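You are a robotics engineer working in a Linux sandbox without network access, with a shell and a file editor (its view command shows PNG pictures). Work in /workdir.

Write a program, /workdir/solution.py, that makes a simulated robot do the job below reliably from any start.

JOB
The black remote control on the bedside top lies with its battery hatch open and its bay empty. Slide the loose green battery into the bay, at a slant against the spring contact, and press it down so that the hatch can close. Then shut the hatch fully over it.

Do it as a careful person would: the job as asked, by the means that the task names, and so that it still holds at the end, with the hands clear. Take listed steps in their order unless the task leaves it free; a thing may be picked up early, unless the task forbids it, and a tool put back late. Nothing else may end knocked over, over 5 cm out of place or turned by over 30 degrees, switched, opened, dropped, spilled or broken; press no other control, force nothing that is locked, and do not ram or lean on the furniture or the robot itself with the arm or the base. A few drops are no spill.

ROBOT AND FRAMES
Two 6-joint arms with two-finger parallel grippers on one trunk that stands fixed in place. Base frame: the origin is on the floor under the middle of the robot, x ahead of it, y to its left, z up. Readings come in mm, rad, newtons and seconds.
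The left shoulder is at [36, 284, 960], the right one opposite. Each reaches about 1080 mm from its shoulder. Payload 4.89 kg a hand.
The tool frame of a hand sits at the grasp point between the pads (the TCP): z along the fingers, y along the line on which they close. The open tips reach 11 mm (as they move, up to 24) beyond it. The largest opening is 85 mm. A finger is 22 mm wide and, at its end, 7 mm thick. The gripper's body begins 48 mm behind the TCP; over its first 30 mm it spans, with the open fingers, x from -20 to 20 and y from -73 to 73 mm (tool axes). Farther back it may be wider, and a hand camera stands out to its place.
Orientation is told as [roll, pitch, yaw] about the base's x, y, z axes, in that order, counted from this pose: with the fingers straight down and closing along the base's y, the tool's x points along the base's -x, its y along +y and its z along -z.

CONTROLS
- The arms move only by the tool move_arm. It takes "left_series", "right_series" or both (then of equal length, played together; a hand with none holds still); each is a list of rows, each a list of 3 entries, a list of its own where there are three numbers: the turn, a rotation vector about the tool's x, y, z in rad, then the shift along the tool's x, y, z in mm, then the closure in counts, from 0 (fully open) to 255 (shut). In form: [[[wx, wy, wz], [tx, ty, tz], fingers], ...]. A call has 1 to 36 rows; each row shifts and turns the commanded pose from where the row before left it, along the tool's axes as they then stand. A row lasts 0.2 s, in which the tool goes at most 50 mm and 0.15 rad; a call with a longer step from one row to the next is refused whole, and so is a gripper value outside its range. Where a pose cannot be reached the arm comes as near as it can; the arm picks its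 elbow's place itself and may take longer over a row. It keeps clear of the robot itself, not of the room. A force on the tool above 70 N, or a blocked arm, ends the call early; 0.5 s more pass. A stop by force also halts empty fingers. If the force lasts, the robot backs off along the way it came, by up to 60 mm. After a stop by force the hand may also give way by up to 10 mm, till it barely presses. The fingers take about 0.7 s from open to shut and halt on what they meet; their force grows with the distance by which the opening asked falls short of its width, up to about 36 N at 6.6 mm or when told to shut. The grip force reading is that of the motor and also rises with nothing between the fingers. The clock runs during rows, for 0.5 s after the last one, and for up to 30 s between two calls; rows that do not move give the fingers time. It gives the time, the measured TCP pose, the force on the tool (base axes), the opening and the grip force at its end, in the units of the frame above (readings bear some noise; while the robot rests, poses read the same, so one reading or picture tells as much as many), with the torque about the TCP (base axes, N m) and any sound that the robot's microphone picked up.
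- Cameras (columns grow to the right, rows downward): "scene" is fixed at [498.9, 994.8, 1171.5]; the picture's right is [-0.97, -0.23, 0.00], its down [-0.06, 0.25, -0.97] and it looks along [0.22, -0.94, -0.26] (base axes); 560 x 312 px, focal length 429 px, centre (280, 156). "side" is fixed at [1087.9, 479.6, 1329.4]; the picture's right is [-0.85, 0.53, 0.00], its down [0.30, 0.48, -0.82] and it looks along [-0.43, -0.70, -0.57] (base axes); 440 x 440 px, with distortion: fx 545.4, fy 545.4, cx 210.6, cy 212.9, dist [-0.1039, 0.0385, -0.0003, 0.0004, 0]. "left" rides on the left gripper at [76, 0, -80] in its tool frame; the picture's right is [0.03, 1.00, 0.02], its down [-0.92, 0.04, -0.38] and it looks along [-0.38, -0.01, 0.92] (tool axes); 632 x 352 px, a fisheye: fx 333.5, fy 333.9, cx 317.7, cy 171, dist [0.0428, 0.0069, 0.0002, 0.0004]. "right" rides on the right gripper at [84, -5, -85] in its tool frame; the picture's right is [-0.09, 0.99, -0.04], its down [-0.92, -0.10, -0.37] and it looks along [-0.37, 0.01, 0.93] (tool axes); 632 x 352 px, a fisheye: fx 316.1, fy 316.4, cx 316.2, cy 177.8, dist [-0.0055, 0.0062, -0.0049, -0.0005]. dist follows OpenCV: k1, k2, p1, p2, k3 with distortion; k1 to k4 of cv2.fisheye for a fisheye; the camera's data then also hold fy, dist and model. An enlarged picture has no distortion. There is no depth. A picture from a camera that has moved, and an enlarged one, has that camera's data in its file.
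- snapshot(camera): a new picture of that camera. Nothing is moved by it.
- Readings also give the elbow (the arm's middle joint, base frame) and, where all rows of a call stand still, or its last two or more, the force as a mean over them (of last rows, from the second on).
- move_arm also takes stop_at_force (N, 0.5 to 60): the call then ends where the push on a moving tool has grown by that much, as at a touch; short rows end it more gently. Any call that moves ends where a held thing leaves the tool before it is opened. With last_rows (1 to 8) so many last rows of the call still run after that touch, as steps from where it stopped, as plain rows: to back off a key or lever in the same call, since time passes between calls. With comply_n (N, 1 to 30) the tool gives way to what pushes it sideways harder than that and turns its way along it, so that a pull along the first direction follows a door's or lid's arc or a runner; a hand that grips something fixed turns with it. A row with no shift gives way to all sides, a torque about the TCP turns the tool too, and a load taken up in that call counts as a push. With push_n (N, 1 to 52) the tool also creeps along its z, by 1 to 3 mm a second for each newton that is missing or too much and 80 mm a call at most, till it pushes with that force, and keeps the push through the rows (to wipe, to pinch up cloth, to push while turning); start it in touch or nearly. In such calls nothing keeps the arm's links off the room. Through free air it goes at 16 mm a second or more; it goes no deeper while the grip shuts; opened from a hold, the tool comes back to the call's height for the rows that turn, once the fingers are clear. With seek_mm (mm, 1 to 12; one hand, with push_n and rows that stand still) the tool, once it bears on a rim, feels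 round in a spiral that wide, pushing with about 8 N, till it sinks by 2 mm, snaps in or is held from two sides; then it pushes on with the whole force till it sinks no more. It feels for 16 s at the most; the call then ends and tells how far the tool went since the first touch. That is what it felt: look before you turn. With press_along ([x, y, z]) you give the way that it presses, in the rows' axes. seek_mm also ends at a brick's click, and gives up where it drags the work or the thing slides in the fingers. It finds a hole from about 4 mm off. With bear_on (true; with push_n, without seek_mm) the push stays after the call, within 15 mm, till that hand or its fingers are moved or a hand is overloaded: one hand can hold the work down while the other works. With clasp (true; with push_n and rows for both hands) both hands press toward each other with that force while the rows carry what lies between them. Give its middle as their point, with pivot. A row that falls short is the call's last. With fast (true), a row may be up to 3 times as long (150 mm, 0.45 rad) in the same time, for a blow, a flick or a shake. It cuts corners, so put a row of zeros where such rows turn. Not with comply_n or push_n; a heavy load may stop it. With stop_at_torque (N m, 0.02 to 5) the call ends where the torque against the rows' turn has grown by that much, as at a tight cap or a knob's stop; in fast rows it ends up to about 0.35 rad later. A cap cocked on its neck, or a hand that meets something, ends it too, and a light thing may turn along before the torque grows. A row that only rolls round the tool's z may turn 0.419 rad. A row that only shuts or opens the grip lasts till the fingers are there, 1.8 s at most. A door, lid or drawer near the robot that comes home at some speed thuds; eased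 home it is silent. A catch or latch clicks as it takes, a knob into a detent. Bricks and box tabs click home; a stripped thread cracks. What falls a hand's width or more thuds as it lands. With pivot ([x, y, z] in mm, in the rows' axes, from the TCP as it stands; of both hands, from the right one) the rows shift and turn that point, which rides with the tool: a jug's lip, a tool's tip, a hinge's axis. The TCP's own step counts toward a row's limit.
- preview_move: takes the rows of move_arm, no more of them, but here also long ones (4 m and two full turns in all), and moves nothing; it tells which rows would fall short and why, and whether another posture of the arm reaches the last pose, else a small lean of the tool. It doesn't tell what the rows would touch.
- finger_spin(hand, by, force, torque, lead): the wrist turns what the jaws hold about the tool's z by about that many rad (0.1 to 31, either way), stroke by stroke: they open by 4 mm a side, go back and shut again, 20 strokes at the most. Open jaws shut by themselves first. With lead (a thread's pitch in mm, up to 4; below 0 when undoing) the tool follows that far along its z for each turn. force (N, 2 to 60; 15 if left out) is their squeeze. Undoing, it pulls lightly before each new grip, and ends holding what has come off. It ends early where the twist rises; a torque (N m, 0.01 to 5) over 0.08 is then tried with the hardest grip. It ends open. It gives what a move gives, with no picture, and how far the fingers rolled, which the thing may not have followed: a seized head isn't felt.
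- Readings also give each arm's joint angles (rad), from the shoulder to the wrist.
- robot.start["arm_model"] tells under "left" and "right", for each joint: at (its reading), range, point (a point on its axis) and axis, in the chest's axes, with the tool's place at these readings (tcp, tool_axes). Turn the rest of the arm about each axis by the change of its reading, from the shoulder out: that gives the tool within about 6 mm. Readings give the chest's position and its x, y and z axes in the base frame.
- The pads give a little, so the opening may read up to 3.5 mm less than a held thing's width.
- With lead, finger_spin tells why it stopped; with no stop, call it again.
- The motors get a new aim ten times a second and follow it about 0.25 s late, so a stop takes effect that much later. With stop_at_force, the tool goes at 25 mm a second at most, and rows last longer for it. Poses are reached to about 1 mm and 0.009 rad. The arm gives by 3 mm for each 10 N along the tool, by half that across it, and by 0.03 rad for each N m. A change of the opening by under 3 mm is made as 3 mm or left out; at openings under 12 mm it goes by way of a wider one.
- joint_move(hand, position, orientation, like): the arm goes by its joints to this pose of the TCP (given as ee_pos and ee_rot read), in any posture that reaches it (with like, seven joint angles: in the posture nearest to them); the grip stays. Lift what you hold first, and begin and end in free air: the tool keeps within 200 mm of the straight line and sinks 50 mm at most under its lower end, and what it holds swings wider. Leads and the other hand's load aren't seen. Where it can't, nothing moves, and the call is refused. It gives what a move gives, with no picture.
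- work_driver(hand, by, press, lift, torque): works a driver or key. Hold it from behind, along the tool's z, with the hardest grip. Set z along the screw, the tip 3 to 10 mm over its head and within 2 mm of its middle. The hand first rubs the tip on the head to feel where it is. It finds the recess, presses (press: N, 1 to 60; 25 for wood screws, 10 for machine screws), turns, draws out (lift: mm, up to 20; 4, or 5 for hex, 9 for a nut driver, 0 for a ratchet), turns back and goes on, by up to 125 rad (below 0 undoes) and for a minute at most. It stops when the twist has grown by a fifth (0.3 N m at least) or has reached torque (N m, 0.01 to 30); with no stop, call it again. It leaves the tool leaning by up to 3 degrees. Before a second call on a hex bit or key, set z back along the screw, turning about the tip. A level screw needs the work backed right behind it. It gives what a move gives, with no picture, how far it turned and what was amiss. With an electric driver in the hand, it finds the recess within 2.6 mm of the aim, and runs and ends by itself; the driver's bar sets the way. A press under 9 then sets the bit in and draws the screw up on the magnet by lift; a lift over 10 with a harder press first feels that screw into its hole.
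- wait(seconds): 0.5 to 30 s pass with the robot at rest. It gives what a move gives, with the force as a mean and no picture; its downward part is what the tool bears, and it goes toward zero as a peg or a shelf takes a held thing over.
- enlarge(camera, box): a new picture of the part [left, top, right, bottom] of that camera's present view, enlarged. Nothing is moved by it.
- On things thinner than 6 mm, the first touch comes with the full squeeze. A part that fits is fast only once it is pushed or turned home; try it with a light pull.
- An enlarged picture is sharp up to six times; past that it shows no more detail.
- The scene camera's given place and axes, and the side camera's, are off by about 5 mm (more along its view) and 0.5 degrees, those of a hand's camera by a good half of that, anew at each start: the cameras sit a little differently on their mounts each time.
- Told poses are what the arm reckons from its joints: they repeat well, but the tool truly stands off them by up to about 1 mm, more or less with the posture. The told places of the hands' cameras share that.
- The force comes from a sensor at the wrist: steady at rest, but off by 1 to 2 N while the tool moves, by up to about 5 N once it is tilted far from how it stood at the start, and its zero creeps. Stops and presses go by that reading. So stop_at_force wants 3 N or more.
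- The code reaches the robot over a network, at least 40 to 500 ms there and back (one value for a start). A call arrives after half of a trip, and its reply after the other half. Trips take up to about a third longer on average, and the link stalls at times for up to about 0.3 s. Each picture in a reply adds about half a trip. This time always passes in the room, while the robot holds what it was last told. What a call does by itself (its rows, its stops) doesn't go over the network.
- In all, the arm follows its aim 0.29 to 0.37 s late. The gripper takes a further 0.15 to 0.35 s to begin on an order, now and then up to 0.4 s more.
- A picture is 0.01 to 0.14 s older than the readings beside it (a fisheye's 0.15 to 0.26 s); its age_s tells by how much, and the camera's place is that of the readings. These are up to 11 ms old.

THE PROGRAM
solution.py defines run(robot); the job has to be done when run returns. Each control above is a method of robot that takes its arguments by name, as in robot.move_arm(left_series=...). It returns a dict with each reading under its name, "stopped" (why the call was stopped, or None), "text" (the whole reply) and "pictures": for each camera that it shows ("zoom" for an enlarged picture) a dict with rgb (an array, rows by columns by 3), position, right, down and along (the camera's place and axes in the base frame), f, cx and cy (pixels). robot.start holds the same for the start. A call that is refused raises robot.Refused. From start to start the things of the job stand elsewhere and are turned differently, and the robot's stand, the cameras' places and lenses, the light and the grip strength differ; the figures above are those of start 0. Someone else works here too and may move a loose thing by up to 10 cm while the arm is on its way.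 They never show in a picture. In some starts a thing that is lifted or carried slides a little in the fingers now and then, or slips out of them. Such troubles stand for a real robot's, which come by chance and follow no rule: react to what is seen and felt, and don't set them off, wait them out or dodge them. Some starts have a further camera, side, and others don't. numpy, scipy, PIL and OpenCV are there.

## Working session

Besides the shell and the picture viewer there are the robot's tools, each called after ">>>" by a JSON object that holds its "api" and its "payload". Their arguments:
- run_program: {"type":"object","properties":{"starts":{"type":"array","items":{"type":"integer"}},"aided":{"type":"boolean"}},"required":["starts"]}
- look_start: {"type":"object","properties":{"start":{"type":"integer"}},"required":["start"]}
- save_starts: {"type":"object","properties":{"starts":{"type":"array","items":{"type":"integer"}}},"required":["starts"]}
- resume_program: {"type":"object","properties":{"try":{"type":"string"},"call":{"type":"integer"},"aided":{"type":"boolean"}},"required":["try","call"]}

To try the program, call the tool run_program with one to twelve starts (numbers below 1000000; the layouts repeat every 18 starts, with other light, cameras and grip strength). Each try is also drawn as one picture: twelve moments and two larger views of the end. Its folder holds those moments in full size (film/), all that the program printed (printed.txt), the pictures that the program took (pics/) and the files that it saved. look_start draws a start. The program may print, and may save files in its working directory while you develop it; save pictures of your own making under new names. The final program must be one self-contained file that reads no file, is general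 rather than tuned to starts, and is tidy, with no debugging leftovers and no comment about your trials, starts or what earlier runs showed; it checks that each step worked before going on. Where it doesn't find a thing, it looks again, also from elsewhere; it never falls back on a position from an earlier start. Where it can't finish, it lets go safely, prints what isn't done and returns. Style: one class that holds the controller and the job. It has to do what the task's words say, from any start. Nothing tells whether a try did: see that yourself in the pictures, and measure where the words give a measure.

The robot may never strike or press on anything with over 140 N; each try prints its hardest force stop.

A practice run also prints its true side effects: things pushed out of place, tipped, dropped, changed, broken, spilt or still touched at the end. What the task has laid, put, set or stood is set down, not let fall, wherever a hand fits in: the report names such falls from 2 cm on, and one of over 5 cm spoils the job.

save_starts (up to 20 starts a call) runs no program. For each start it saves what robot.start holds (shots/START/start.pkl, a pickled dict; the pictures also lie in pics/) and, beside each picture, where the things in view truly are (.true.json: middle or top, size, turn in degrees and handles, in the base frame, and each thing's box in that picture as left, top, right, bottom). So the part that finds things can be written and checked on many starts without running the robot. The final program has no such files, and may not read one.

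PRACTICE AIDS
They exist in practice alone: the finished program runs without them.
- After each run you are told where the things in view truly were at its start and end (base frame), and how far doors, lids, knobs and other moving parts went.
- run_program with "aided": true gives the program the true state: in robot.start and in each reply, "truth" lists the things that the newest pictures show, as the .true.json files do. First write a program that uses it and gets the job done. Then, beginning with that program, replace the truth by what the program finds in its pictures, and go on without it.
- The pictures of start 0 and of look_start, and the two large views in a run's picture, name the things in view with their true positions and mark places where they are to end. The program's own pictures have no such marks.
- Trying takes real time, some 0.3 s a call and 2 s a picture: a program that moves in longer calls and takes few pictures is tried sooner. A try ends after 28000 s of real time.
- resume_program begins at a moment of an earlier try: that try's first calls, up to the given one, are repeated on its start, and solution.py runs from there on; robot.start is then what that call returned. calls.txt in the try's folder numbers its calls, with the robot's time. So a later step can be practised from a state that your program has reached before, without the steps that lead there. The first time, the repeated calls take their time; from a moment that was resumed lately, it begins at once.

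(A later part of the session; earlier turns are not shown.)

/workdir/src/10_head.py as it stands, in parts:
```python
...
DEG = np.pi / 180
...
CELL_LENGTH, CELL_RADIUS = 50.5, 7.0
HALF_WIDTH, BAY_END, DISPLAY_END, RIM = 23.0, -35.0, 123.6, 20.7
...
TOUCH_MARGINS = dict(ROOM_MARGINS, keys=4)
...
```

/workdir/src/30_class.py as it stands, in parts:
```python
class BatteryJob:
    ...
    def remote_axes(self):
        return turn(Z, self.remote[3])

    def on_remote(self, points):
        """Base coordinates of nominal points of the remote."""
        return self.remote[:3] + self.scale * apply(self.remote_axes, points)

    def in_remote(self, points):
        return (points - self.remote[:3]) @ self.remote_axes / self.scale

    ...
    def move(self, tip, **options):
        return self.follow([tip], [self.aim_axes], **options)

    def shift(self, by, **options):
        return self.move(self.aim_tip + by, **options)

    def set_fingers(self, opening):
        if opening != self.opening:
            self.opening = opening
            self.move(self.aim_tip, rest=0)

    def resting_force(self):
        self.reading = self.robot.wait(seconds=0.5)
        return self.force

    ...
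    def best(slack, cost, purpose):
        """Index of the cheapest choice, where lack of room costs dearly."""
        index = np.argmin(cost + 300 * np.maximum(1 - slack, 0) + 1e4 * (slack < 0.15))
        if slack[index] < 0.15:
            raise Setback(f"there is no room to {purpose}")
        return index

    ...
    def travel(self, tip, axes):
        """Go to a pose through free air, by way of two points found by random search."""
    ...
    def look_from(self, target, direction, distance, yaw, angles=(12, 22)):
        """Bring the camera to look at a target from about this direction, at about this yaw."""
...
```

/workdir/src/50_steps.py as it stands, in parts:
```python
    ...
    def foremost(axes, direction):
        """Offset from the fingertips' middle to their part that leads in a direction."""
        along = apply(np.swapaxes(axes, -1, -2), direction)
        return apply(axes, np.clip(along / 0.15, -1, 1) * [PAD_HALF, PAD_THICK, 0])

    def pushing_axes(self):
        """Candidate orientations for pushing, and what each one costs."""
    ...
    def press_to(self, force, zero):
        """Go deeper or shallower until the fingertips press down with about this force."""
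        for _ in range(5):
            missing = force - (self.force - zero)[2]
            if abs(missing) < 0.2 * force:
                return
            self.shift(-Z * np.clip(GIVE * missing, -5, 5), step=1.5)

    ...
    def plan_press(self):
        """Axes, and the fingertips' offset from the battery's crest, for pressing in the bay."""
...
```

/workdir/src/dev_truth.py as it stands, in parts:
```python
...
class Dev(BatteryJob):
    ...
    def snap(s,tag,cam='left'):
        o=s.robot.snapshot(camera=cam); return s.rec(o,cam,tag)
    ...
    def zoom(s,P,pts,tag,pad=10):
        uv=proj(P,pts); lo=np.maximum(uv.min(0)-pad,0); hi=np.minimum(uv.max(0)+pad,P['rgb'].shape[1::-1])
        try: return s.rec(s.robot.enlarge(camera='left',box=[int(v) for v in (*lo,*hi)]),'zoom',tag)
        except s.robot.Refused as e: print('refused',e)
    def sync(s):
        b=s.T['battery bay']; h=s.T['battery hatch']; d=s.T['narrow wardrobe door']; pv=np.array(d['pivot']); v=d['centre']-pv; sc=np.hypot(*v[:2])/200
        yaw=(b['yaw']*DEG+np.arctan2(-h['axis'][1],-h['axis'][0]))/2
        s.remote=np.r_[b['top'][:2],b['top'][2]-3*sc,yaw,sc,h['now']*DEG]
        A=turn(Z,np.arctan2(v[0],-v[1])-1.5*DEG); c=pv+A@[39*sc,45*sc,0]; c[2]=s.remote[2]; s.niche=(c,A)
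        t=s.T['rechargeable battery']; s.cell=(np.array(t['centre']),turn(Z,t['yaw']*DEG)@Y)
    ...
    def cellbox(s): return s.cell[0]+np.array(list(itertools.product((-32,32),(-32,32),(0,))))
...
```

>>> {"api": "resume_program", "payload": {"try": "015_start18", "call": 71, "aided": true}}

```text
start 18: the program ran to its end; ended at 157 s after 24 calls; force stops 0; side effects: remote was pushed out of place; the hand isn't clear of remote cell; picture: runs/017_start18/film.png
truly, at the start (base frame, mm): rechargeable battery middle [806.0, 65.0, 721.0], turned -146.0 degrees; remote control battery bay top [927.0, -158.0, 717.0], turned -22.0 degrees; remote control battery hatch middle [943.0, -119.0, 772.0], turned to 110.0 degrees (shut 0.0, open 110.0); lid middle [787.0, -94.0, 906.0], turned -26.0 degrees; narrow wardrobe door middle [657.0, -507.0, 1201.0], turned to 0.0 degrees (shut 0.0, open 88.0); water bottle middle [787.0, -94.0, 812.0], turned -26.0 degrees
truly, at the end (base frame, mm): rechargeable battery middle [963.0, -84.0, 729.0], turned -19.0 degrees; remote control battery bay top [960.0, -83.0, 717.0], turned -21.0 degrees; remote control battery hatch middle [975.0, -44.0, 772.0], turned to 110.0 degrees (shut 0.0, open 110.0); remote control spring contact middle [970.0, -57.0, 726.0], slid to 2.0 (shut 0.0, open 3.0); remote control minus key middle [968.0, -30.0, 738.0], slid to -0.0 (shut 0.0, open 2.0); remote control plus key middle [990.0, -38.0, 738.0], slid to -0.0 (shut 0.0, open 2.0); remote control middle [977.0, -39.0, 725.0], turned -21.0 degrees; remote control power key middle [989.0, -8.0, 738.0], slid to -0.0 (shut 0.0, open 2.0); water bottle middle [787.0, -94.0, 812.0], turned -26.0 degrees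; right bedside drawer middle [864.0, -87.0, 598.0], slid to 0.0 (shut 0.0, open 299.0); lid middle [787.0, -94.0, 906.0], turned -26.0 degrees; narrow wardrobe door middle [657.0, -507.0, 1201.0], turned to 0.0 degrees (shut 0.0, open 88.0)
truly, parts that move: remote control battery hatch turns from 0 (shut) to 110 (open) degrees: 110 at the start, 110 to 110 on the way, 110 at the end; narrow wardrobe door turns from 0 (shut) to 88 (open) degrees: 0 at the start, 0 to 0 on the way, 0 at the end; remote control minus key slides from 0 (shut) to 2 (open) mm: -0 at the start, -0 to -0 on the way, -0 at the end; remote control power key slides from 0 (shut) to 2 (open) mm: -0 at the start, -0 to -0 on the way, -0 at the end; remote control plus key slides from 0 (shut) to 2 (open) mm: -0 at the start, -0 to -0 on the way, -0 at the end; remote control spring contact slides from 0 (shut) to 3 (open) mm: -0 at the start, -0 to 2 on the way, 2 at the end; right bedside drawer slides from 0 (shut) to 299 (open) mm: 0 at the start, 0 to 0 on the way, 0 at the end
N2 tip [ -0.4 -17.8  26.5] F [-0.2  0.   2.9] cell [ 2. -1. 16.] 3 19 spr -0.0 rem [ 0. -1.]
  nudge tip [ -0.8 -14.1  25.3] F [ 0.2 -0.2  0.3] cell [ 3. -2. 16.] 2 18 spr -0.0 rem [1. 0.]
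  nudge tip [-1.6 -9.1 25.6] F [0.7 0.2 0.7] cell [ 3. -2. 16.] 2 18 spr -0.0 rem [1. 0.]
  up tip [-1.8 -9.3 33. ] F [ 0.5 -0.4 -0.3] cell [ 3. -2. 16.] 2 18 spr -0.0 rem [1. 0.]
N5 tip [  0.1 -18.7  26.5] F [-0.7 -0.1  5.3] cell [ 3. -2. 16.] 2 18 spr -0.0 rem [1. 0.]
  nudge tip [ -0.2 -13.3  23.5] F [-0.6 -0.2  0.5] cell [ 3.  0. 14.] 2 17 spr 2.0 rem [1. 0.]
```

```bash
cd /workdir && cat > src/x1.py <<'EOF'
class X1(Dev):
    def log(s,tag):
        f=s.force; P=s.snap('p'); s.snap('p','scene'); s.sync(); t=s.T['rechargeable battery']
        print(tag,'tip',s.in_remote(s.tip+s.foremost(s.axes,-Z)),'F',(f-s.zero)@s.remote_axes,'cell',s.in_remote(s.cell[0]).round(),'%.0f'%(t['yaw']-s.remote[3]/DEG),t['tilt'],'spr',s.T.get('spring contact',{}).get('now'),'rem',((s.remote[:3]-s.r0)@s.remote_axes)[:2].round())
        return s.in_remote(s.cell[0])[2]<14.8
    def job(s):
        s.opening=0
        s.snap('a','scene'); s.snap('a'); s.sync(); s.r0=s.remote[:3].copy(); self=s
        along = self.remote_axes[:, 1]
        s.zero=zero = self.resting_force()
        s.log('held')
        for i in range(2): s.shift(2*along,step=1); s.log('slide')
        s.shift(5*along,step=10); s.log('quick')
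        self.set_fingers(2 * CELL_RADIUS * self.scale + 7); s.log('open')
        self.shift(22 * Z - 5 * along, step=5)
        axes, offset = self.plan_press()
        self.set_fingers(0)
        self.travel(self.on_remote([0, -18, 42]) + offset, axes)
        s.zero=zero = self.resting_force()
        for N,step in ((4,.5),):
            s.move(self.on_remote([0, -18, 33]) + offset)
            self.shift(-20 * Z, step=1.5, touch=3)
            self.resting_force(); s.press_to(N,zero); s.log('N%d'%N)
            for i in range(7):
                s.shift(1*along,step=step)
                if s.log('  nudge'): break
def run(robot): X1(robot).job()
EOF
cat src/10_head.py src/20_camera.py src/30_class.py src/50_steps.py src/dev_truth.py src/x1.py > solution.py
```

```text
(no output)
```

>>> {"api": "resume_program", "payload": {"try": "015_start18", "call": 66, "aided": true}}

```text
start 18: the program ran to its end; ended at 157 s after 49 calls; force stops 0; side effects: remote was pushed out of place; the hand isn't clear of remote cell; picture: runs/018_start18/film.png
truly, at the start (base frame, mm): rechargeable battery middle [806.0, 65.0, 721.0], turned -146.0 degrees; remote control battery bay top [927.0, -158.0, 717.0], turned -22.0 degrees; remote control battery hatch middle [943.0, -119.0, 772.0], turned to 110.0 degrees (shut 0.0, open 110.0); lid middle [787.0, -94.0, 906.0], turned -26.0 degrees; narrow wardrobe door middle [657.0, -507.0, 1201.0], turned to 0.0 degrees (shut 0.0, open 88.0); water bottle middle [787.0, -94.0, 812.0], turned -26.0 degrees
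truly, at the end (base frame, mm): rechargeable battery middle [966.0, -77.0, 731.0], turned -6.0 degrees; remote control battery bay top [965.0, -75.0, 717.0], turned -20.0 degrees; remote control battery hatch middle [980.0, -36.0, 772.0], turned to 110.0 degrees (shut 0.0, open 110.0); remote control spring contact middle [975.0, -50.0, 726.0], slid to -0.0 (shut 0.0, open 3.0); remote control minus key middle [973.0, -21.0, 738.0], slid to -0.0 (shut 0.0, open 2.0); remote control plus key middle [995.0, -29.0, 738.0], slid to -0.0 (shut 0.0, open 2.0); remote control middle [982.0, -31.0, 725.0], turned -20.0 degrees; remote control power key middle [993.0, 1.0, 738.0], slid to -0.0 (shut 0.0, open 2.0); water bottle middle [787.0, -94.0, 812.0], turned -26.0 degrees; right bedside drawer middle [864.0, -87.0, 598.0], slid to 0.0 (shut 0.0, open 299.0); lid middle [787.0, -94.0, 906.0], turned -26.0 degrees; narrow wardrobe door middle [657.0, -507.0, 1201.0], turned to 0.0 degrees (shut 0.0, open 88.0)
truly, parts that move: remote control battery hatch turns from 0 (shut) to 110 (open) degrees: 110 at the start, 110 to 110 on the way, 110 at the end; narrow wardrobe door turns from 0 (shut) to 88 (open) degrees: 0 at the start, 0 to 0 on the way, 0 at the end; remote control power key slides from 0 (shut) to 2 (open) mm: -0 at the start, -0 to -0 on the way, -0 at the end; remote control minus key slides from 0 (shut) to 2 (open) mm: -0 at the start, -0 to -0 on the way, -0 at the end; right bedside drawer slides from 0 (shut) to 299 (open) mm: 0 at the start, 0 to 0 on the way, 0 at the end; right bedside door turns from 0 (shut) to 88 (open) degrees: 0 at the start, 0 to 0 on the way, 0 at the end; remote control spring contact slides from 0 (shut) to 3 (open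) mm: -0 at the start, -0 to -0 on the way, -0 at the end; remote control plus key slides from 0 (shut) to 2 (open) mm: -0 at the start, -0 to -0 on the way, -0 at the end
held tip [ -1.  -11.4  25.8] F [0. 0. 0.] cell [ 2. -0. 25.] 19 48 spr -0.0 rem [0. 0.]
slide tip [ -1.4 -11.4  25.9] F [0.3 0.3 0.1] cell [ 2. -0. 25.] 19 48 spr -0.0 rem [0. 2.]
slide tip [ -1. -11.  26.] F [ 0.1  0.4 -0.4] cell [ 3.  0. 25.] 19 48 spr -0.0 rem [0. 4.]
quick tip [ -1.8 -11.2  25.8] F [0.4 0.5 0.4] cell [ 2.  1. 25.] 19 48 spr -0.0 rem [1. 9.]
open tip [ -1.8 -11.2  25.9] F [0.3 0.6 0.9] cell [ 2. -2. 16.] 15 39 spr -0.0 rem [1. 9.]
N4 tip [ -2.7 -17.3  25.5] F [-1.  -0.2  3.3] cell [ 1. -2. 16.] 15 38 spr -0.0 rem [2. 8.]
  nudge tip [ -2.2 -17.   24.8] F [-1.2 -0.8  2.9] cell [ 2. -2. 16.] 15 38 spr -0.0 rem [2. 9.]
  nudge tip [ -2.2 -17.   24.8] F [-1.4 -0.8  3. ] cell [ 2. -2. 16.] 15 38 spr -0.0 rem [2. 9.]
  nudge tip [ -3.3 -16.2  24.5] F [-1.  -0.4  1.5] cell [ 2. -2. 16.] 14 38 spr -0.0 rem [ 3. 10.]
  nudge tip [ -3.2 -14.5  23.8] F [-0.9 -1.1  0.2] cell [ 2. -1. 16.] 14 37 spr -0.0 rem [ 3. 10.]
  nudge tip [ -3.3 -13.9  23.9] F [-0.3 -0.5 -0.3] cell [ 2. -1. 16.] 14 38 spr -0.0 rem [ 3. 10.]
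  nudge tip [ -3.3 -12.6  24.2] F [-0.4 -0.8  0.4] cell [ 2. -1. 16.] 14 38 spr -0.0 rem [ 3. 10.]
  nudge tip [ -2.7 -11.4  24.2] F [-0.6 -0.7 -0.1] cell [ 2. -1. 16.] 14 38 spr -0.0 rem [ 3. 10.]
```

```bash
cd /workdir && cat > src/x1.py <<'EOF'
class X1(Dev):
    def job(s):
        s.opening=22
        s.snap('a','scene'); s.snap('a'); s.sync(); s.r0=s.remote[:3].copy(); self=s
        along = self.remote_axes[:, 1]
        axes, cost = self.pushing_axes()
        tips = self.on_remote([0, DISPLAY_END - 14, RIM]) - self.foremost(axes, -Z)
        slack = self.slack(tips[:, None] + [14 * Z, 0 * Z], axes[:, None], 0, dict(TOUCH_MARGINS,hatch=4)).min(1)
        index = self.best(slack, cost, "draw the remote nearer")
        s.set_fingers(0)
        self.travel(tips[index] + 14 * Z, axes[index])
        zero = self.resting_force()
        F=lambda: ((s.force-zero)@s.remote_axes)[1:]
        self.shift(-20 * Z, step=1.5, touch=3); self.resting_force()
        for N in (5,12,25):
            self.press_to(N, zero)
            for sg,step in ((1,5),(-1,10)):
                s.shift(9*sg*along,step=step,rest=0); print(N,sg,F(),end=' ')
                for i in range(3): s.resting_force(); print(F(),end=' ')
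                print('lag %.1f'%((s.aim_tip-s.tip)@along))
        s.shift(30*Z)
def run(robot): X1(robot).job()
EOF
cat src/10_head.py src/20_camera.py src/30_class.py src/50_steps.py src/dev_truth.py src/x1.py > solution.py
```

```text
(no output)
```

>>> {"api": "resume_program", "payload": {"try": "015_start18", "call": 71, "aided": true}}

```text
start 18: the program ran to its end; ended at 177 s after 38 calls; force stops 0; side effects: remote was pushed out of place; the hand isn't clear of remote hatch; picture: runs/019_start18/film.png
truly, at the start (base frame, mm): rechargeable battery middle [806.0, 65.0, 721.0], turned -146.0 degrees; remote control battery bay top [927.0, -158.0, 717.0], turned -22.0 degrees; remote control battery hatch middle [943.0, -119.0, 772.0], turned to 110.0 degrees (shut 0.0, open 110.0); lid middle [787.0, -94.0, 906.0], turned -26.0 degrees; narrow wardrobe door middle [657.0, -507.0, 1201.0], turned to 0.0 degrees (shut 0.0, open 88.0); water bottle middle [787.0, -94.0, 812.0], turned -26.0 degrees
truly, at the end (base frame, mm): rechargeable battery middle [961.0, -85.0, 731.0], turned -19.0 degrees; remote control battery bay top [959.0, -83.0, 717.0], turned -21.0 degrees; remote control battery hatch middle [975.0, -44.0, 772.0], turned to 110.0 degrees (shut 0.0, open 110.0); remote control power key middle [989.0, -8.0, 738.0], slid to -0.0 (shut 0.0, open 2.0); remote control minus key middle [968.0, -29.0, 738.0], slid to -0.0 (shut 0.0, open 2.0); remote control plus key middle [989.0, -38.0, 738.0], slid to -0.0 (shut 0.0, open 2.0); remote control middle [976.0, -39.0, 725.0], turned -21.0 degrees; remote control spring contact middle [969.0, -58.0, 726.0], slid to -0.0 (shut 0.0, open 3.0); water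 bottle middle [787.0, -94.0, 812.0], turned -26.0 degrees; right bedside drawer middle [864.0, -87.0, 598.0], slid to 0.0 (shut 0.0, open 299.0); lid middle [787.0, -94.0, 906.0], turned -26.0 degrees; narrow wardrobe door middle [657.0, -507.0, 1201.0], turned to 0.0 degrees (shut 0.0, open 88.0)
truly, parts that move: remote control battery hatch turns from 0 (shut) to 110 (open) degrees: 110 at the start, 110 to 110 on the way, 110 at the end; narrow wardrobe door turns from 0 (shut) to 88 (open) degrees: 0 at the start, 0 to 0 on the way, 0 at the end; remote control minus key slides from 0 (shut) to 2 (open) mm: -0 at the start, -0 to -0 on the way, -0 at the end; remote control power key slides from 0 (shut) to 2 (open) mm: -0 at the start, -0 to -0 on the way, -0 at the end; remote control plus key slides from 0 (shut) to 2 (open) mm: -0 at the start, -0 to -0 on the way, -0 at the end; remote control spring contact slides from 0 (shut) to 3 (open) mm: -0 at the start, -0 to -0 on the way, -0 at the end; right bedside drawer slides from 0 (shut) to 299 (open) mm: 0 at the start, 0 to 0 on the way, 0 at the end
5 1 [-1.   4.8] [-1.3  4.7] [-0.7  5. ] [-0.8  5. ] lag 1.9
5 -1 [2.1 4.5] [1.9 4.4] [1.7 4.8] [2. 5.] lag -0.1
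12 1 [-2.4 11.3] [-2.3 11.3] [-2.3 11.2] [-2.  10.9] lag 1.9
12 -1 [ 1.8 10.9] [ 2.3 11.1] [ 2.  11.2] [ 1.9 10.8] lag -0.8
25 1 [-2.2 20.9] [-1.7 22.1] [-1.8 21.7] [-1.8 21.7] lag 1.7
25 -1 [ 1.6 21.6] [ 1.  22.1] [ 1.  22.4] [ 1.2 22.2] lag -0.5
```

```bash
cd /workdir
cat > src/x1.py <<'EOF'
class X1(Dev):
    def log(s,tag):
        f=s.force; P=s.snap('p'); s.sync(); t=s.T['rechargeable battery']
        print(tag,'tip',s.in_remote(s.tip+s.foremost(s.axes,-Z)),'F',(f-s.zero)@s.remote_axes,'cell',s.in_remote(s.cell[0]).round(),'spr',s.T['spring contact']['now'],'rem',((s.remote[:3]-s.r0)@s.remote_axes)[:2].round())
        return s.in_remote(s.cell[0])[2]<14.8
    def job(s):
        s.opening=22
        s.snap('a','scene'); s.snap('a'); s.sync(); s.r0=s.remote[:3].copy(); self=s
        axes, offset = self.plan_press()
        along = self.remote_axes[:, 1]
        self.set_fingers(0)
        self.travel(self.on_remote([0, -18, 42]) + offset, axes)
        s.zero=zero = self.resting_force()
        for N,step,L in PLAN:
            s.move(self.on_remote([0, -18, 33]) + offset)
            self.shift(-20 * Z, step=1.5, touch=3)
            self.resting_force(); s.press_to(N,zero); s.log('N%d'%N)
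            if L: s.shift(L*along-.15*L*Z,step=step)
            if s.log('  nudge %.1f'%step): break
            s.move(s.aim_tip+(self.on_remote([0, -18, 33]) + offset-s.aim_tip)[2]*Z); s.log('  up')
def run(robot): X1(robot).job()
PLAN=((5,.3,7),(16,20,10),(9,20,7))
EOF
cat src/10_head.py src/20_camera.py src/30_class.py src/50_steps.py src/dev_truth.py src/x1.py > solution.py
```

```text
(no output)
```

>>> {"api": "resume_program", "payload": {"try": "015_start18", "call": 71, "aided": true}}

```text
start 18: the program ran to its end; ended at 175 s after 36 calls; force stops 0; side effects: remote was pushed out of place; the hand isn't clear of remote cell; picture: runs/020_start18/film.png
truly, at the start (base frame, mm): rechargeable battery middle [806.0, 65.0, 721.0], turned -146.0 degrees; remote control battery bay top [927.0, -158.0, 717.0], turned -22.0 degrees; remote control battery hatch middle [943.0, -119.0, 772.0], turned to 110.0 degrees (shut 0.0, open 110.0); lid middle [787.0, -94.0, 906.0], turned -26.0 degrees; narrow wardrobe door middle [657.0, -507.0, 1201.0], turned to 0.0 degrees (shut 0.0, open 88.0); water bottle middle [787.0, -94.0, 812.0], turned -26.0 degrees
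truly, at the end (base frame, mm): rechargeable battery middle [973.0, -68.0, 731.0], turned -10.0 degrees; remote control battery bay top [974.0, -67.0, 717.0], turned -21.0 degrees; remote control battery hatch middle [989.0, -28.0, 772.0], turned to 110.0 degrees (shut 0.0, open 110.0); remote control spring contact middle [983.0, -42.0, 726.0], slid to -0.0 (shut 0.0, open 3.0); remote control minus key middle [981.0, -13.0, 738.0], slid to -0.0 (shut 0.0, open 2.0); remote control plus key middle [1003.0, -21.0, 738.0], slid to -0.0 (shut 0.0, open 2.0); remote control middle [990.0, -23.0, 725.0], turned -21.0 degrees; remote control power key middle [1002.0, 9.0, 738.0], slid to -0.0 (shut 0.0, open 2.0); water bottle middle [787.0, -94.0, 812.0], turned -26.0 degrees; right bedside drawer middle [864.0, -87.0, 598.0], slid to 0.0 (shut 0.0, open 299.0); lid middle [787.0, -94.0, 906.0], turned -26.0 degrees; narrow wardrobe door middle [657.0, -507.0, 1201.0], turned to 0.0 degrees (shut 0.0, open 88.0)
truly, parts that move: remote control battery hatch turns from 0 (shut) to 110 (open) degrees: 110 at the start, 110 to 110 on the way, 110 at the end; narrow wardrobe door turns from 0 (shut) to 88 (open) degrees: 0 at the start, 0 to 0 on the way, 0 at the end; remote control minus key slides from 0 (shut) to 2 (open) mm: -0 at the start, -0 to -0 on the way, -0 at the end; remote control power key slides from 0 (shut) to 2 (open) mm: -0 at the start, -0 to -0 on the way, -0 at the end; remote control plus key slides from 0 (shut) to 2 (open) mm: -0 at the start, -0 to -0 on the way, -0 at the end; remote control spring contact slides from 0 (shut) to 3 (open) mm: -0 at the start, -0 to 1 on the way, -0 at the end; right bedside drawer slides from 0 (shut) to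 299 (open) mm: 0 at the start, 0 to 0 on the way, 0 at the end
N5 tip [ -0.9 -17.9  26.5] F [-1.4 -0.3  4.7] cell [ 2. -1. 16.] spr 0.0 rem [ 1. -1.]
  nudge 0.3 tip [ -2.  -16.9  26.1] F [-1.3 -2.   7.3] cell [ 1. -1. 16.] spr 1.0 rem [3. 4.]
  up tip [ -2.2 -16.6  31.5] F [-0.5 -0.5  0.1] cell [ 2. -3. 16.] spr -0.0 rem [2. 5.]
N16 tip [  1.4 -17.9  26.4] F [ 0.4 -1.1 15.5] cell [ 3. -3. 16.] spr -0.0 rem [2. 5.]
  nudge 20.0 tip [  1.5 -17.2  26.4] F [ 0.4 -3.3 16.6] cell [ 3. -2. 16.] spr -0.0 rem [ 3. 13.]
  up tip [ -0.1 -15.6  33.1] F [-0.6 -0.4 -0.3] cell [ 2. -1. 16.] spr -0.0 rem [ 3. 13.]
N9 tip [ -0.1 -17.9  26.4] F [-1.9 -0.2  7.9] cell [ 2. -1. 16.] spr -0.0 rem [ 4. 13.]
  nudge 20.0 tip [ -2.6 -18.4  26. ] F [-1.7 -2.   8.8] cell [ 1. -2. 16.] spr 0.0 rem [ 6. 20.]
  up tip [ -5.4 -18.1  32.8] F [-0.2 -0.2 -0.4] cell [-1. -1. 16.] spr -0.0 rem [ 8. 20.]
```

```bash
cd /workdir
cat > src/x1.py <<'EOF'
class X1(Dev):
    def log(s,tag):
        f=s.force; P=s.snap('p'); s.sync(); t=s.T['rechargeable battery']; s.zoom(P,s.cellbox(),'pz')
        print(tag,'tip',s.in_remote(s.tip+s.foremost(s.axes,-Z)),'F',(f-s.zero)@s.remote_axes,'cell',s.in_remote(s.cell[0]).round(),'spr',s.T['spring contact']['now'],'rem',((s.remote[:3]-s.r0)@s.remote_axes)[:2].round())
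        return s.in_remote(s.cell[0])[2]<14.8
    def job(s):
        s.opening=22
        s.snap('a','scene'); P=s.snap('a'); s.sync(); s.r0=s.remote[:3].copy(); self=s
        s.look_from(s.on_remote([0,-25,20]),s.remote_axes@[-.3,-.6,1],150,s.remote[3]+70*DEG,(22,34)); P=s.snap('a'); s.zoom(P,s.on_remote([[-15,-40,20],[15,-10,20],[15,-40,20],[-15,-10,20]]),'pz')
        axes, offset = self.plan_press()
        along = self.remote_axes[:, 1]; offset=-s.foremost(axes,-Z)
        self.set_fingers(0)
        for rows in (8,3,2,1):
            self.travel(self.on_remote([0, -54, 34]) + offset, axes)
            s.zero=zero = self.force
            s.move(self.on_remote([0,-11,20.5])+offset,step=49.9/rows)
            if s.log('rows %d'%rows): break
            s.shift(15*Z-8*along)
def run(robot):
    j=X1(robot)
    try: j.job()
    finally: pickle.dump(j.shots,open('shots.pkl','wb'))
EOF
cat src/10_head.py src/20_camera.py src/30_class.py src/50_steps.py src/dev_truth.py src/x1.py > solution.py
```

```text
(no output)
```

>>> {"api": "resume_program", "payload": {"try": "015_start18", "call": 71, "aided": true}}

```text
start 18: the program ran to its end; ended at 159 s after 25 calls; force stops 0; side effects: remote was pushed out of place; remote hangs over the edge; the hand isn't clear of remote cell; picture: runs/021_start18/film.png
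truly, at the start (base frame, mm): rechargeable battery middle [806.0, 65.0, 721.0], turned -146.0 degrees; remote control battery bay top [927.0, -158.0, 717.0], turned -22.0 degrees; remote control battery hatch middle [943.0, -119.0, 772.0], turned to 110.0 degrees (shut 0.0, open 110.0); lid middle [787.0, -94.0, 906.0], turned -26.0 degrees; narrow wardrobe door middle [657.0, -507.0, 1201.0], turned to 0.0 degrees (shut 0.0, open 88.0); water bottle middle [787.0, -94.0, 812.0], turned -26.0 degrees
truly, at the end (base frame, mm): rechargeable battery middle [987.0, 7.0, 729.0], turned -25.0 degrees; remote control battery bay top [986.0, 7.0, 717.0], turned -25.0 degrees; remote control battery hatch middle [1003.0, 46.0, 772.0], turned to 110.0 degrees (shut 0.0, open 110.0); remote control minus key middle [997.0, 61.0, 738.0], slid to -0.0 (shut 0.0, open 2.0); remote control plus key middle [1019.0, 51.0, 738.0], slid to -0.0 (shut 0.0, open 2.0); remote control middle [1005.0, 50.0, 725.0], turned -25.0 degrees; remote control power key middle [1020.0, 81.0, 738.0], slid to -0.0 (shut 0.0, open 2.0); water bottle middle [787.0, -94.0, 812.0], turned -26.0 degrees; right bedside drawer middle [864.0, -87.0, 598.0], slid to 0.0 (shut 0.0, open 299.0); lid middle [787.0, -94.0, 906.0], turned -26.0 degrees; narrow wardrobe door middle [657.0, -507.0, 1201.0], turned to 0.0 degrees (shut 0.0, open 88.0)
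truly, parts that move: remote control battery hatch turns from 0 (shut) to 110 (open) degrees: 110 at the start, 110 to 110 on the way, 110 at the end; narrow wardrobe door turns from 0 (shut) to 88 (open) degrees: 0 at the start, 0 to 0 on the way, 0 at the end; remote control minus key slides from 0 (shut) to 2 (open) mm: -0 at the start, -0 to -0 on the way, -0 at the end; remote control power key slides from 0 (shut) to 2 (open) mm: -0 at the start, -0 to -0 on the way, -0 at the end; remote control plus key slides from 0 (shut) to 2 (open) mm: -0 at the start, -0 to -0 on the way, -0 at the end; remote control spring contact slides from 0 (shut) to 3 (open) mm: -0 at the start, -0 to -0 on the way, -0 at the end; right bedside drawer slides from 0 (shut) to 299 (open) mm: 0 at the start, 0 to 0 on the way, 0 at the end
rows 8 tip [  3.6 -28.9  21.5] F [ 0.1 -0.9  0.4] cell [ 2. -1. 16.] spr -0.0 rem [-4. 19.]
rows 3 tip [  3.8 -29.3  21.1] F [-0.9 -1.   0.4] cell [ 2. -1. 16.] spr -0.0 rem [-8. 38.]
rows 2 tip [  3.5 -29.6  20.7] F [-0.8 -1.2 -0.1] cell [ 2. -1. 16.] spr -0.0 rem [-12.  57.]
rows 1 tip [  0.9 -44.5  20.5] F [ 0.6 -0.6 -0.3] cell [ 1.  0. 14.] spr -0.0 rem [-13.  93.]
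```

```bash
cd /workdir && cat src/10_head.py src/20_camera.py
```

```text
"""Put the loose battery into the remote control and shut its hatch, with the left hand.

Lengths are in mm and angles in rad. A pose of the hand is the point between its
fingertips with the tool's axes. The remote's frame stands on the top under the middle
of the bay, with y toward the display. The battery's frame has y toward its flat end.
Sizes of things are nominal; a common scale is measured along with their places.
"""
import itertools
from types import SimpleNamespace

import cv2
import numpy as np
from scipy import ndimage
from scipy.spatial.transform import Rotation

DEG = np.pi / 180
X, Y, Z = np.eye(3)
DOWN = np.diag([-1.0, 1.0, -1.0])

# The arm and its hand.
UPPER_ARM, FOREARM, WRIST_SIDE, WRIST_LINK, HAND_LENGTH = 425, 392, 134, 100, 266
LINK_RADIUS, SPIN_LIMIT = 52, 3.05
TIP, PAD_HALF, PAD_THICK, WIDE_OPEN = 24, 11, 6.5, 85
PAD_LENGTH, PAD_SIDE, PAD_RETREAT = 37.5, np.array([1.2, 7.5]), 13.0
GIVE = 0.5  # mm by which the fingertips yield for each newton

# The battery and the remote.
CELL_LENGTH, CELL_RADIUS = 50.5, 7.0
HALF_WIDTH, BAY_END, DISPLAY_END, RIM = 23.0, -35.0, 123.6, 20.7
BAY_HALF, BAY_FLOOR, SPRING_FACE = 9.4, 3.0, 25.3
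HINGE, HATCH_LENGTH, HATCH_HALF = np.array([0, 28.4, 21.8]), 70.0, 21.0
POWER_KEY = np.array([0, 76.0, 25.0])
SLEEVE_HALF = 20.0
BODY, ROUNDING = np.array([[-23.0, -35.0, 0], [23.0, 123.6, 20.7]]), 3.0
HATCH = np.array([[-21.0, -70.0, -1.0], [21.0, 0, 1.0]])
DISPLAY = np.array([[-16.0, 92.0, 21.0], [16.0, 116.0, 21.0]])

# The niche, from the front right corner of the top.
TOP_DEPTH, TOP_WIDTH, SHELF_FRONT, SHELF_WIDTH = 400, 340, 160, 268
SHELF_UNDER, SHELF_OVER = 1.54, 1.59  # in heights of the top

# Distances that the hand likes to keep.
ROOM_MARGINS = dict(reach=6, spin=3 * DEG, wall=16, shelf=12, things=16, wrist=14)
TOUCH_MARGINS = dict(ROOM_MARGINS, keys=4)
WORK_MARGINS = dict(TOUCH_MARGINS, hatch=4, body=1.5)
TRAVEL_MARGINS = dict(WORK_MARGINS, things=20, hatch=9, keys=8, body=7, top=10)


class Setback(Exception):
    """A step did not work out."""


def turn(axis, angle):
    """Matrices that turn about an axis by one angle or by many."""
    vector = np.asarray(angle, float)[..., None] * axis
    matrix = Rotation.from_rotvec(vector.reshape(-1, 3)).as_matrix()
    return matrix.reshape(vector.shape + (3,))


def unit(v):
    return v / np.linalg.norm(v, axis=-1, keepdims=True)


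def dot(a, b):
    return np.sum(a * b, axis=-1)


def apply(axes, v):
    return (axes @ np.asarray(v, float)[..., None])[..., 0]


def vectors(x, y, z):
    return np.stack(np.broadcast_arrays(x, y, z), -1).astype(float)


def combinations(*choices):
    """One array for each list of choices, together covering all their combinations."""
    return [grid.ravel() for grid in np.meshgrid(*choices, indexing="ij")]


def box_distance(points, low, high):
    out = np.maximum(np.asarray(low) - points, points - np.asarray(high))
    return np.linalg.norm(np.maximum(out, 0), axis=-1) + np.minimum(out.max(-1), 0)


def leaning(lean, toward, yaw):
    """Axes of a downward hand, turned by yaw, whose wrist then leans toward an azimuth."""
    return turn(vectors(-np.sin(toward), np.cos(toward), 0), lean) @ turn(Z, yaw) @ DOWN


def hand_spheres(opening):
    """Rows of x, y, z and radius that cover the hand, counted from its fingertips."""
    half = opening / 2
    finger = [(x, half + y, -2, 2) for x in (-9, 0, 9) for y in (2, 4.5)]
    finger += [(x, half + 6.5, z, 7) for x in (-4, 4) for z in (-13, -24, -34)]
    finger += [(0, half + 20, -48, 14), (0, half + 4, -56, 19), (0, half / 2 + 38, -69, 15),
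               (0, 50, -89, 15), (0, 25, -79, 20), (0, 25, -104, 22)]
    body = [(0, 0, -149, 44), (0, 0, -174, 42), (-38, 0, -122, 23), (-38, 0, -136, 23),
            (86, 0, -123, 25), (55, 0, -142, 12)]
    return np.vstack([finger, np.multiply(finger, [1, -1, 1, 1]), body])


def make_view(picture, mount, tip, axes, opening):
    """A picture of the hand camera with its corrected place, and the tones that are searched."""
    colours = np.asarray(picture["rgb"], np.float32)
    red, green, blue = cv2.split(cv2.GaussianBlur(colours, (0, 0), 0.8))
    return SimpleNamespace(
        eye=picture["position"] + axes @ mount[:3], tip=tip, hand=axes, opening=opening,
        axes=turn(axes @ mount[3:], 1) @ np.array(
            [picture["right"], picture["down"], picture["along"]]).T,
        focal=np.array([picture["f"], picture.get("fy", picture["f"])]),
        centre=np.array([picture["cx"], picture["cy"]]) - 0.5,
        bend=picture["dist"] if picture.get("model") == "fisheye" else None,
        bright=np.log(green + blue + 20), black=-np.log(np.maximum(red - green, 0) + 10),
        red=red - blue, green=np.log((green + 8) / (red + 8)), blue=np.log((blue + 8) / (green + 8)))


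def project(view, points):
    local = (points - view.eye) @ view.axes
    plane, depth = local[..., :2], np.maximum(local[..., 2:], 1e-3)
    if view.bend is None:
        return view.centre + view.focal * plane / depth
    radius = np.linalg.norm(plane, axis=-1, keepdims=True) + 1e-9
    angle = np.arctan2(radius, depth)
    angle *= np.polyval([*view.bend[::-1], 1], angle ** 2)
    return view.centre + view.focal * plane * angle / radius


def sample(view, image, points):
    """The values of an image where these points show; NaN outside of it."""
    pixels = np.moveaxis(project(view, points)[..., ::-1], -1, 0)
    return ndimage.map_coordinates(image, pixels, order=1, cval=np.nan)


def behind_hand(view, points):
    spheres = hand_spheres(view.opening)
    centres = view.tip + spheres[:, :3] @ view.hand.T - view.eye
    grazing = np.sqrt(np.maximum(dot(centres, centres) - (spheres[:, 3] + 3) ** 2, 0))
    return (unit(points - view.eye) @ centres.T > grazing)[..., grazing > 60].any(-1)


def behind_box(eye, points, low, high):
    """Whether the sight line to each point meets a box before it, and whether it does at all."""
    crossings = (np.array([low, high])[:, None] - eye) / (points - eye + 1e-9)
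    enter, leave = crossings.min(0).max(-1), crossings.max(0).min(-1)
    return (enter < leave) & (enter < 1), enter < leave


def box_outline(eye, low, high, rounding=0.0, counts=(8, 8, 0)):
    """Points on a box's edges, their outward normals across the sight, and which are outline."""
    middle, half = np.add(low, high) / 2, np.subtract(high, low) / 2 - rounding
    spots, along = [], []
    for axis, count in enumerate(counts):
        edges = combinations(np.linspace(-1, 1, count + 2)[1:-1], [-1, 1], [-1, 1])
        spots.append(np.roll(vectors(*edges), axis, 1))
        along += [np.eye(3)[axis]] * 4 * count
    spots, along = np.vstack(spots), np.array(along)
    points, faces = middle + half * spots, spots * (1 - along)
    normals = unit(np.cross(along, points - eye))
    normals *= np.sign(dot(normals, faces))[:, None]
    return points + rounding * normals, normals, (normals * faces >= 0).all(1)


def placed(origin, axes, parts):
    """Outlines in base coordinates, from those in a thing's own frame."""
    return [(image, origin + points @ axes.T, normals @ axes.T, seen)
            for image, points, normals, seen in parts]


def pad_outline(values, view):
    """The light sides of the finger pads, as a camera with this error of mounting sees them."""
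    axes = view.hand @ turn(values[3:], -1)
    eye = (view.eye - view.tip) @ view.hand + values[:3]
    end = -PAD_RETREAT * view.opening / WIDE_OPEN
    parts = []
    for side in (-1, 1):
        near, far = np.sort(side * (view.opening / 2 + PAD_SIDE))
        parts.append((view.bright, *box_outline(eye, [PAD_HALF, near, end - PAD_LENGTH],
                                                [PAD_HALF, far, end], 0, (0, 6, 12))))
    return placed(view.eye - axes @ eye, axes, parts)


def remote_outline(values, view):
    """The display, the body and the hatch of a remote, as far as they show."""
    axes, swing = values[4] * turn(Z, values[3]), turn(X, -values[5])
    eye = (view.eye - values[:3]) @ axes / values[4] ** 2
    hatch_eye = (eye - HINGE) @ swing
    display = box_outline(eye, *DISPLAY, 0, (12, 12, 0))
    body = box_outline(eye, *BODY, ROUNDING, (8, 24, 2))
    points, normals, seen = box_outline(hatch_eye, *HATCH, 0, (10, 12, 0))
    points, normals = HINGE + points @ swing.T, normals @ swing.T
    seen &= ~behind_box(eye, points + normals, *BODY)[1]
    display[2][:] &= ~behind_box(hatch_eye, (display[0] - HINGE) @ swing, *HATCH)[0]
    body[2][:] &= ~behind_box(hatch_eye, (body[0] + body[1] - HINGE) @ swing, *HATCH)[1]
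    parts = placed(values[:3], axes, [(view.bright, *display), (view.black, *body),
                                      (view.black, points, normals, seen)])
    return [(*part[:3], part[3] & ~behind_hand(view, part[1])) for part in parts]


def battery_outline(values, view):
    """The sides of a battery's green sleeve, and its borders with the two white bands."""
    axes = values[5] * turn(Z, values[3]) @ turn(X, values[4])
    eye = (view.eye - values[:3]) @ axes / values[5] ** 2
    facing = unit(eye * [1, 0, 1])
    graze = np.arccos(CELL_RADIUS / np.hypot(eye[0], eye[2]))
    angle, y = combinations([-graze, graze], np.linspace(-0.9, 0.9, 12) * SLEEVE_HALF)
    normals = apply(turn(Y, angle), facing)
    parts = [(view.green, CELL_RADIUS * normals + np.outer(y, Y), normals, np.ones(24, bool))]
    for side in (-1, 1):
        radial = apply(turn(Y, np.linspace(-55, 55, 10) * DEG), facing)
        points = CELL_RADIUS * radial + side * SLEEVE_HALF * Y
        normals = unit(np.cross(np.cross(radial, Y), points - eye))
        parts.append((view.green, points, normals * side * np.sign(normals[:, 1:2]),
                      np.ones(10, bool)))
    return placed(values[:3], axes, parts)


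def contrast(outline, values, views, width):
    """How plainly each part of an outline stands out from what is next to it, up to 1."""
    steps = []
    for view in views:
        steps.append([])
        for image, points, normals, seen in outline(values, view):
            inner, outer = sample(view, image, points + np.multiply.outer([-width, width], normals))
            step = np.clip((inner - outer)[seen] / 0.5, -1, 1)
            steps[-1].append([np.nansum(step), np.isfinite(step).sum() + 2])
    total, count = np.sum(steps, 0).T
    return total / count


def fit(outline, guess, spread, views, reaches):
    """Move an outline onto the edges in the views, which are sought within narrowing reaches.

    Returns the values, and for each part the share of its points that lie on an edge.
    """
    values, spread = np.array(guess, float), np.array(spread, float)

    def places(trial):
        return np.vstack([part[1] for view in views for part in outline(trial, view)])

    for reach in reaches:
        found = []
        for view in views:
            for index, (image, points, normals, seen) in enumerate(outline(values, view)):
                pixel = np.linalg.norm(points.mean(0) - view.eye) / view.focal[0]
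                offsets = np.linspace(-1, 1, 41) * (reach + 3 * pixel)
                tones = sample(view, image, points[:, None] + offsets[:, None] * normals[:, None])
                drop = -6 * ndimage.gaussian_filter1d(tones, 2, order=1, mode="nearest")
                drop = np.nan_to_num(drop * (1 - 0.4 * np.linspace(-1, 1, 41) ** 2))
                seen = seen & np.isfinite(tones).all(1)
                found.append(np.c_[normals, offsets[drop.argmax(1)], seen,
                                   seen & (drop.max(1) > 0.12), np.tile([pixel, index], (len(seen), 1))])
        found = np.vstack(found)
        normals, (offset, seen, sharp, pixel, part) = found[:, :3], found[:, 3:].T
        now = places(values)
        slopes = np.array([dot(places(values + 1e-4 * step) - now, normals) / 1e-4
                           for step in np.diag(spread)]).T
        slopes[sharp == 0] = 0
        tolerance = 0.1 + 0.5 * pixel + 0.12 * reach
        change = np.zeros(len(values))
        for ease in (8, 4, 2, 1, 1):
            weight = sharp / ((ease * tolerance) ** 2 + (offset - slopes @ change) ** 2)
            change = np.linalg.solve(slopes.T * weight @ slopes + 4 * np.eye(len(values)),
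                                     slopes.T * weight @ offset - 4 * (values - guess) / spread)
        values += change * spread
    good = sharp * (np.abs(offset - slopes @ change) < 0.5 + pixel)
    return values, np.bincount(part.astype(int), good) / (np.bincount(part.astype(int), seen) + 2)
```

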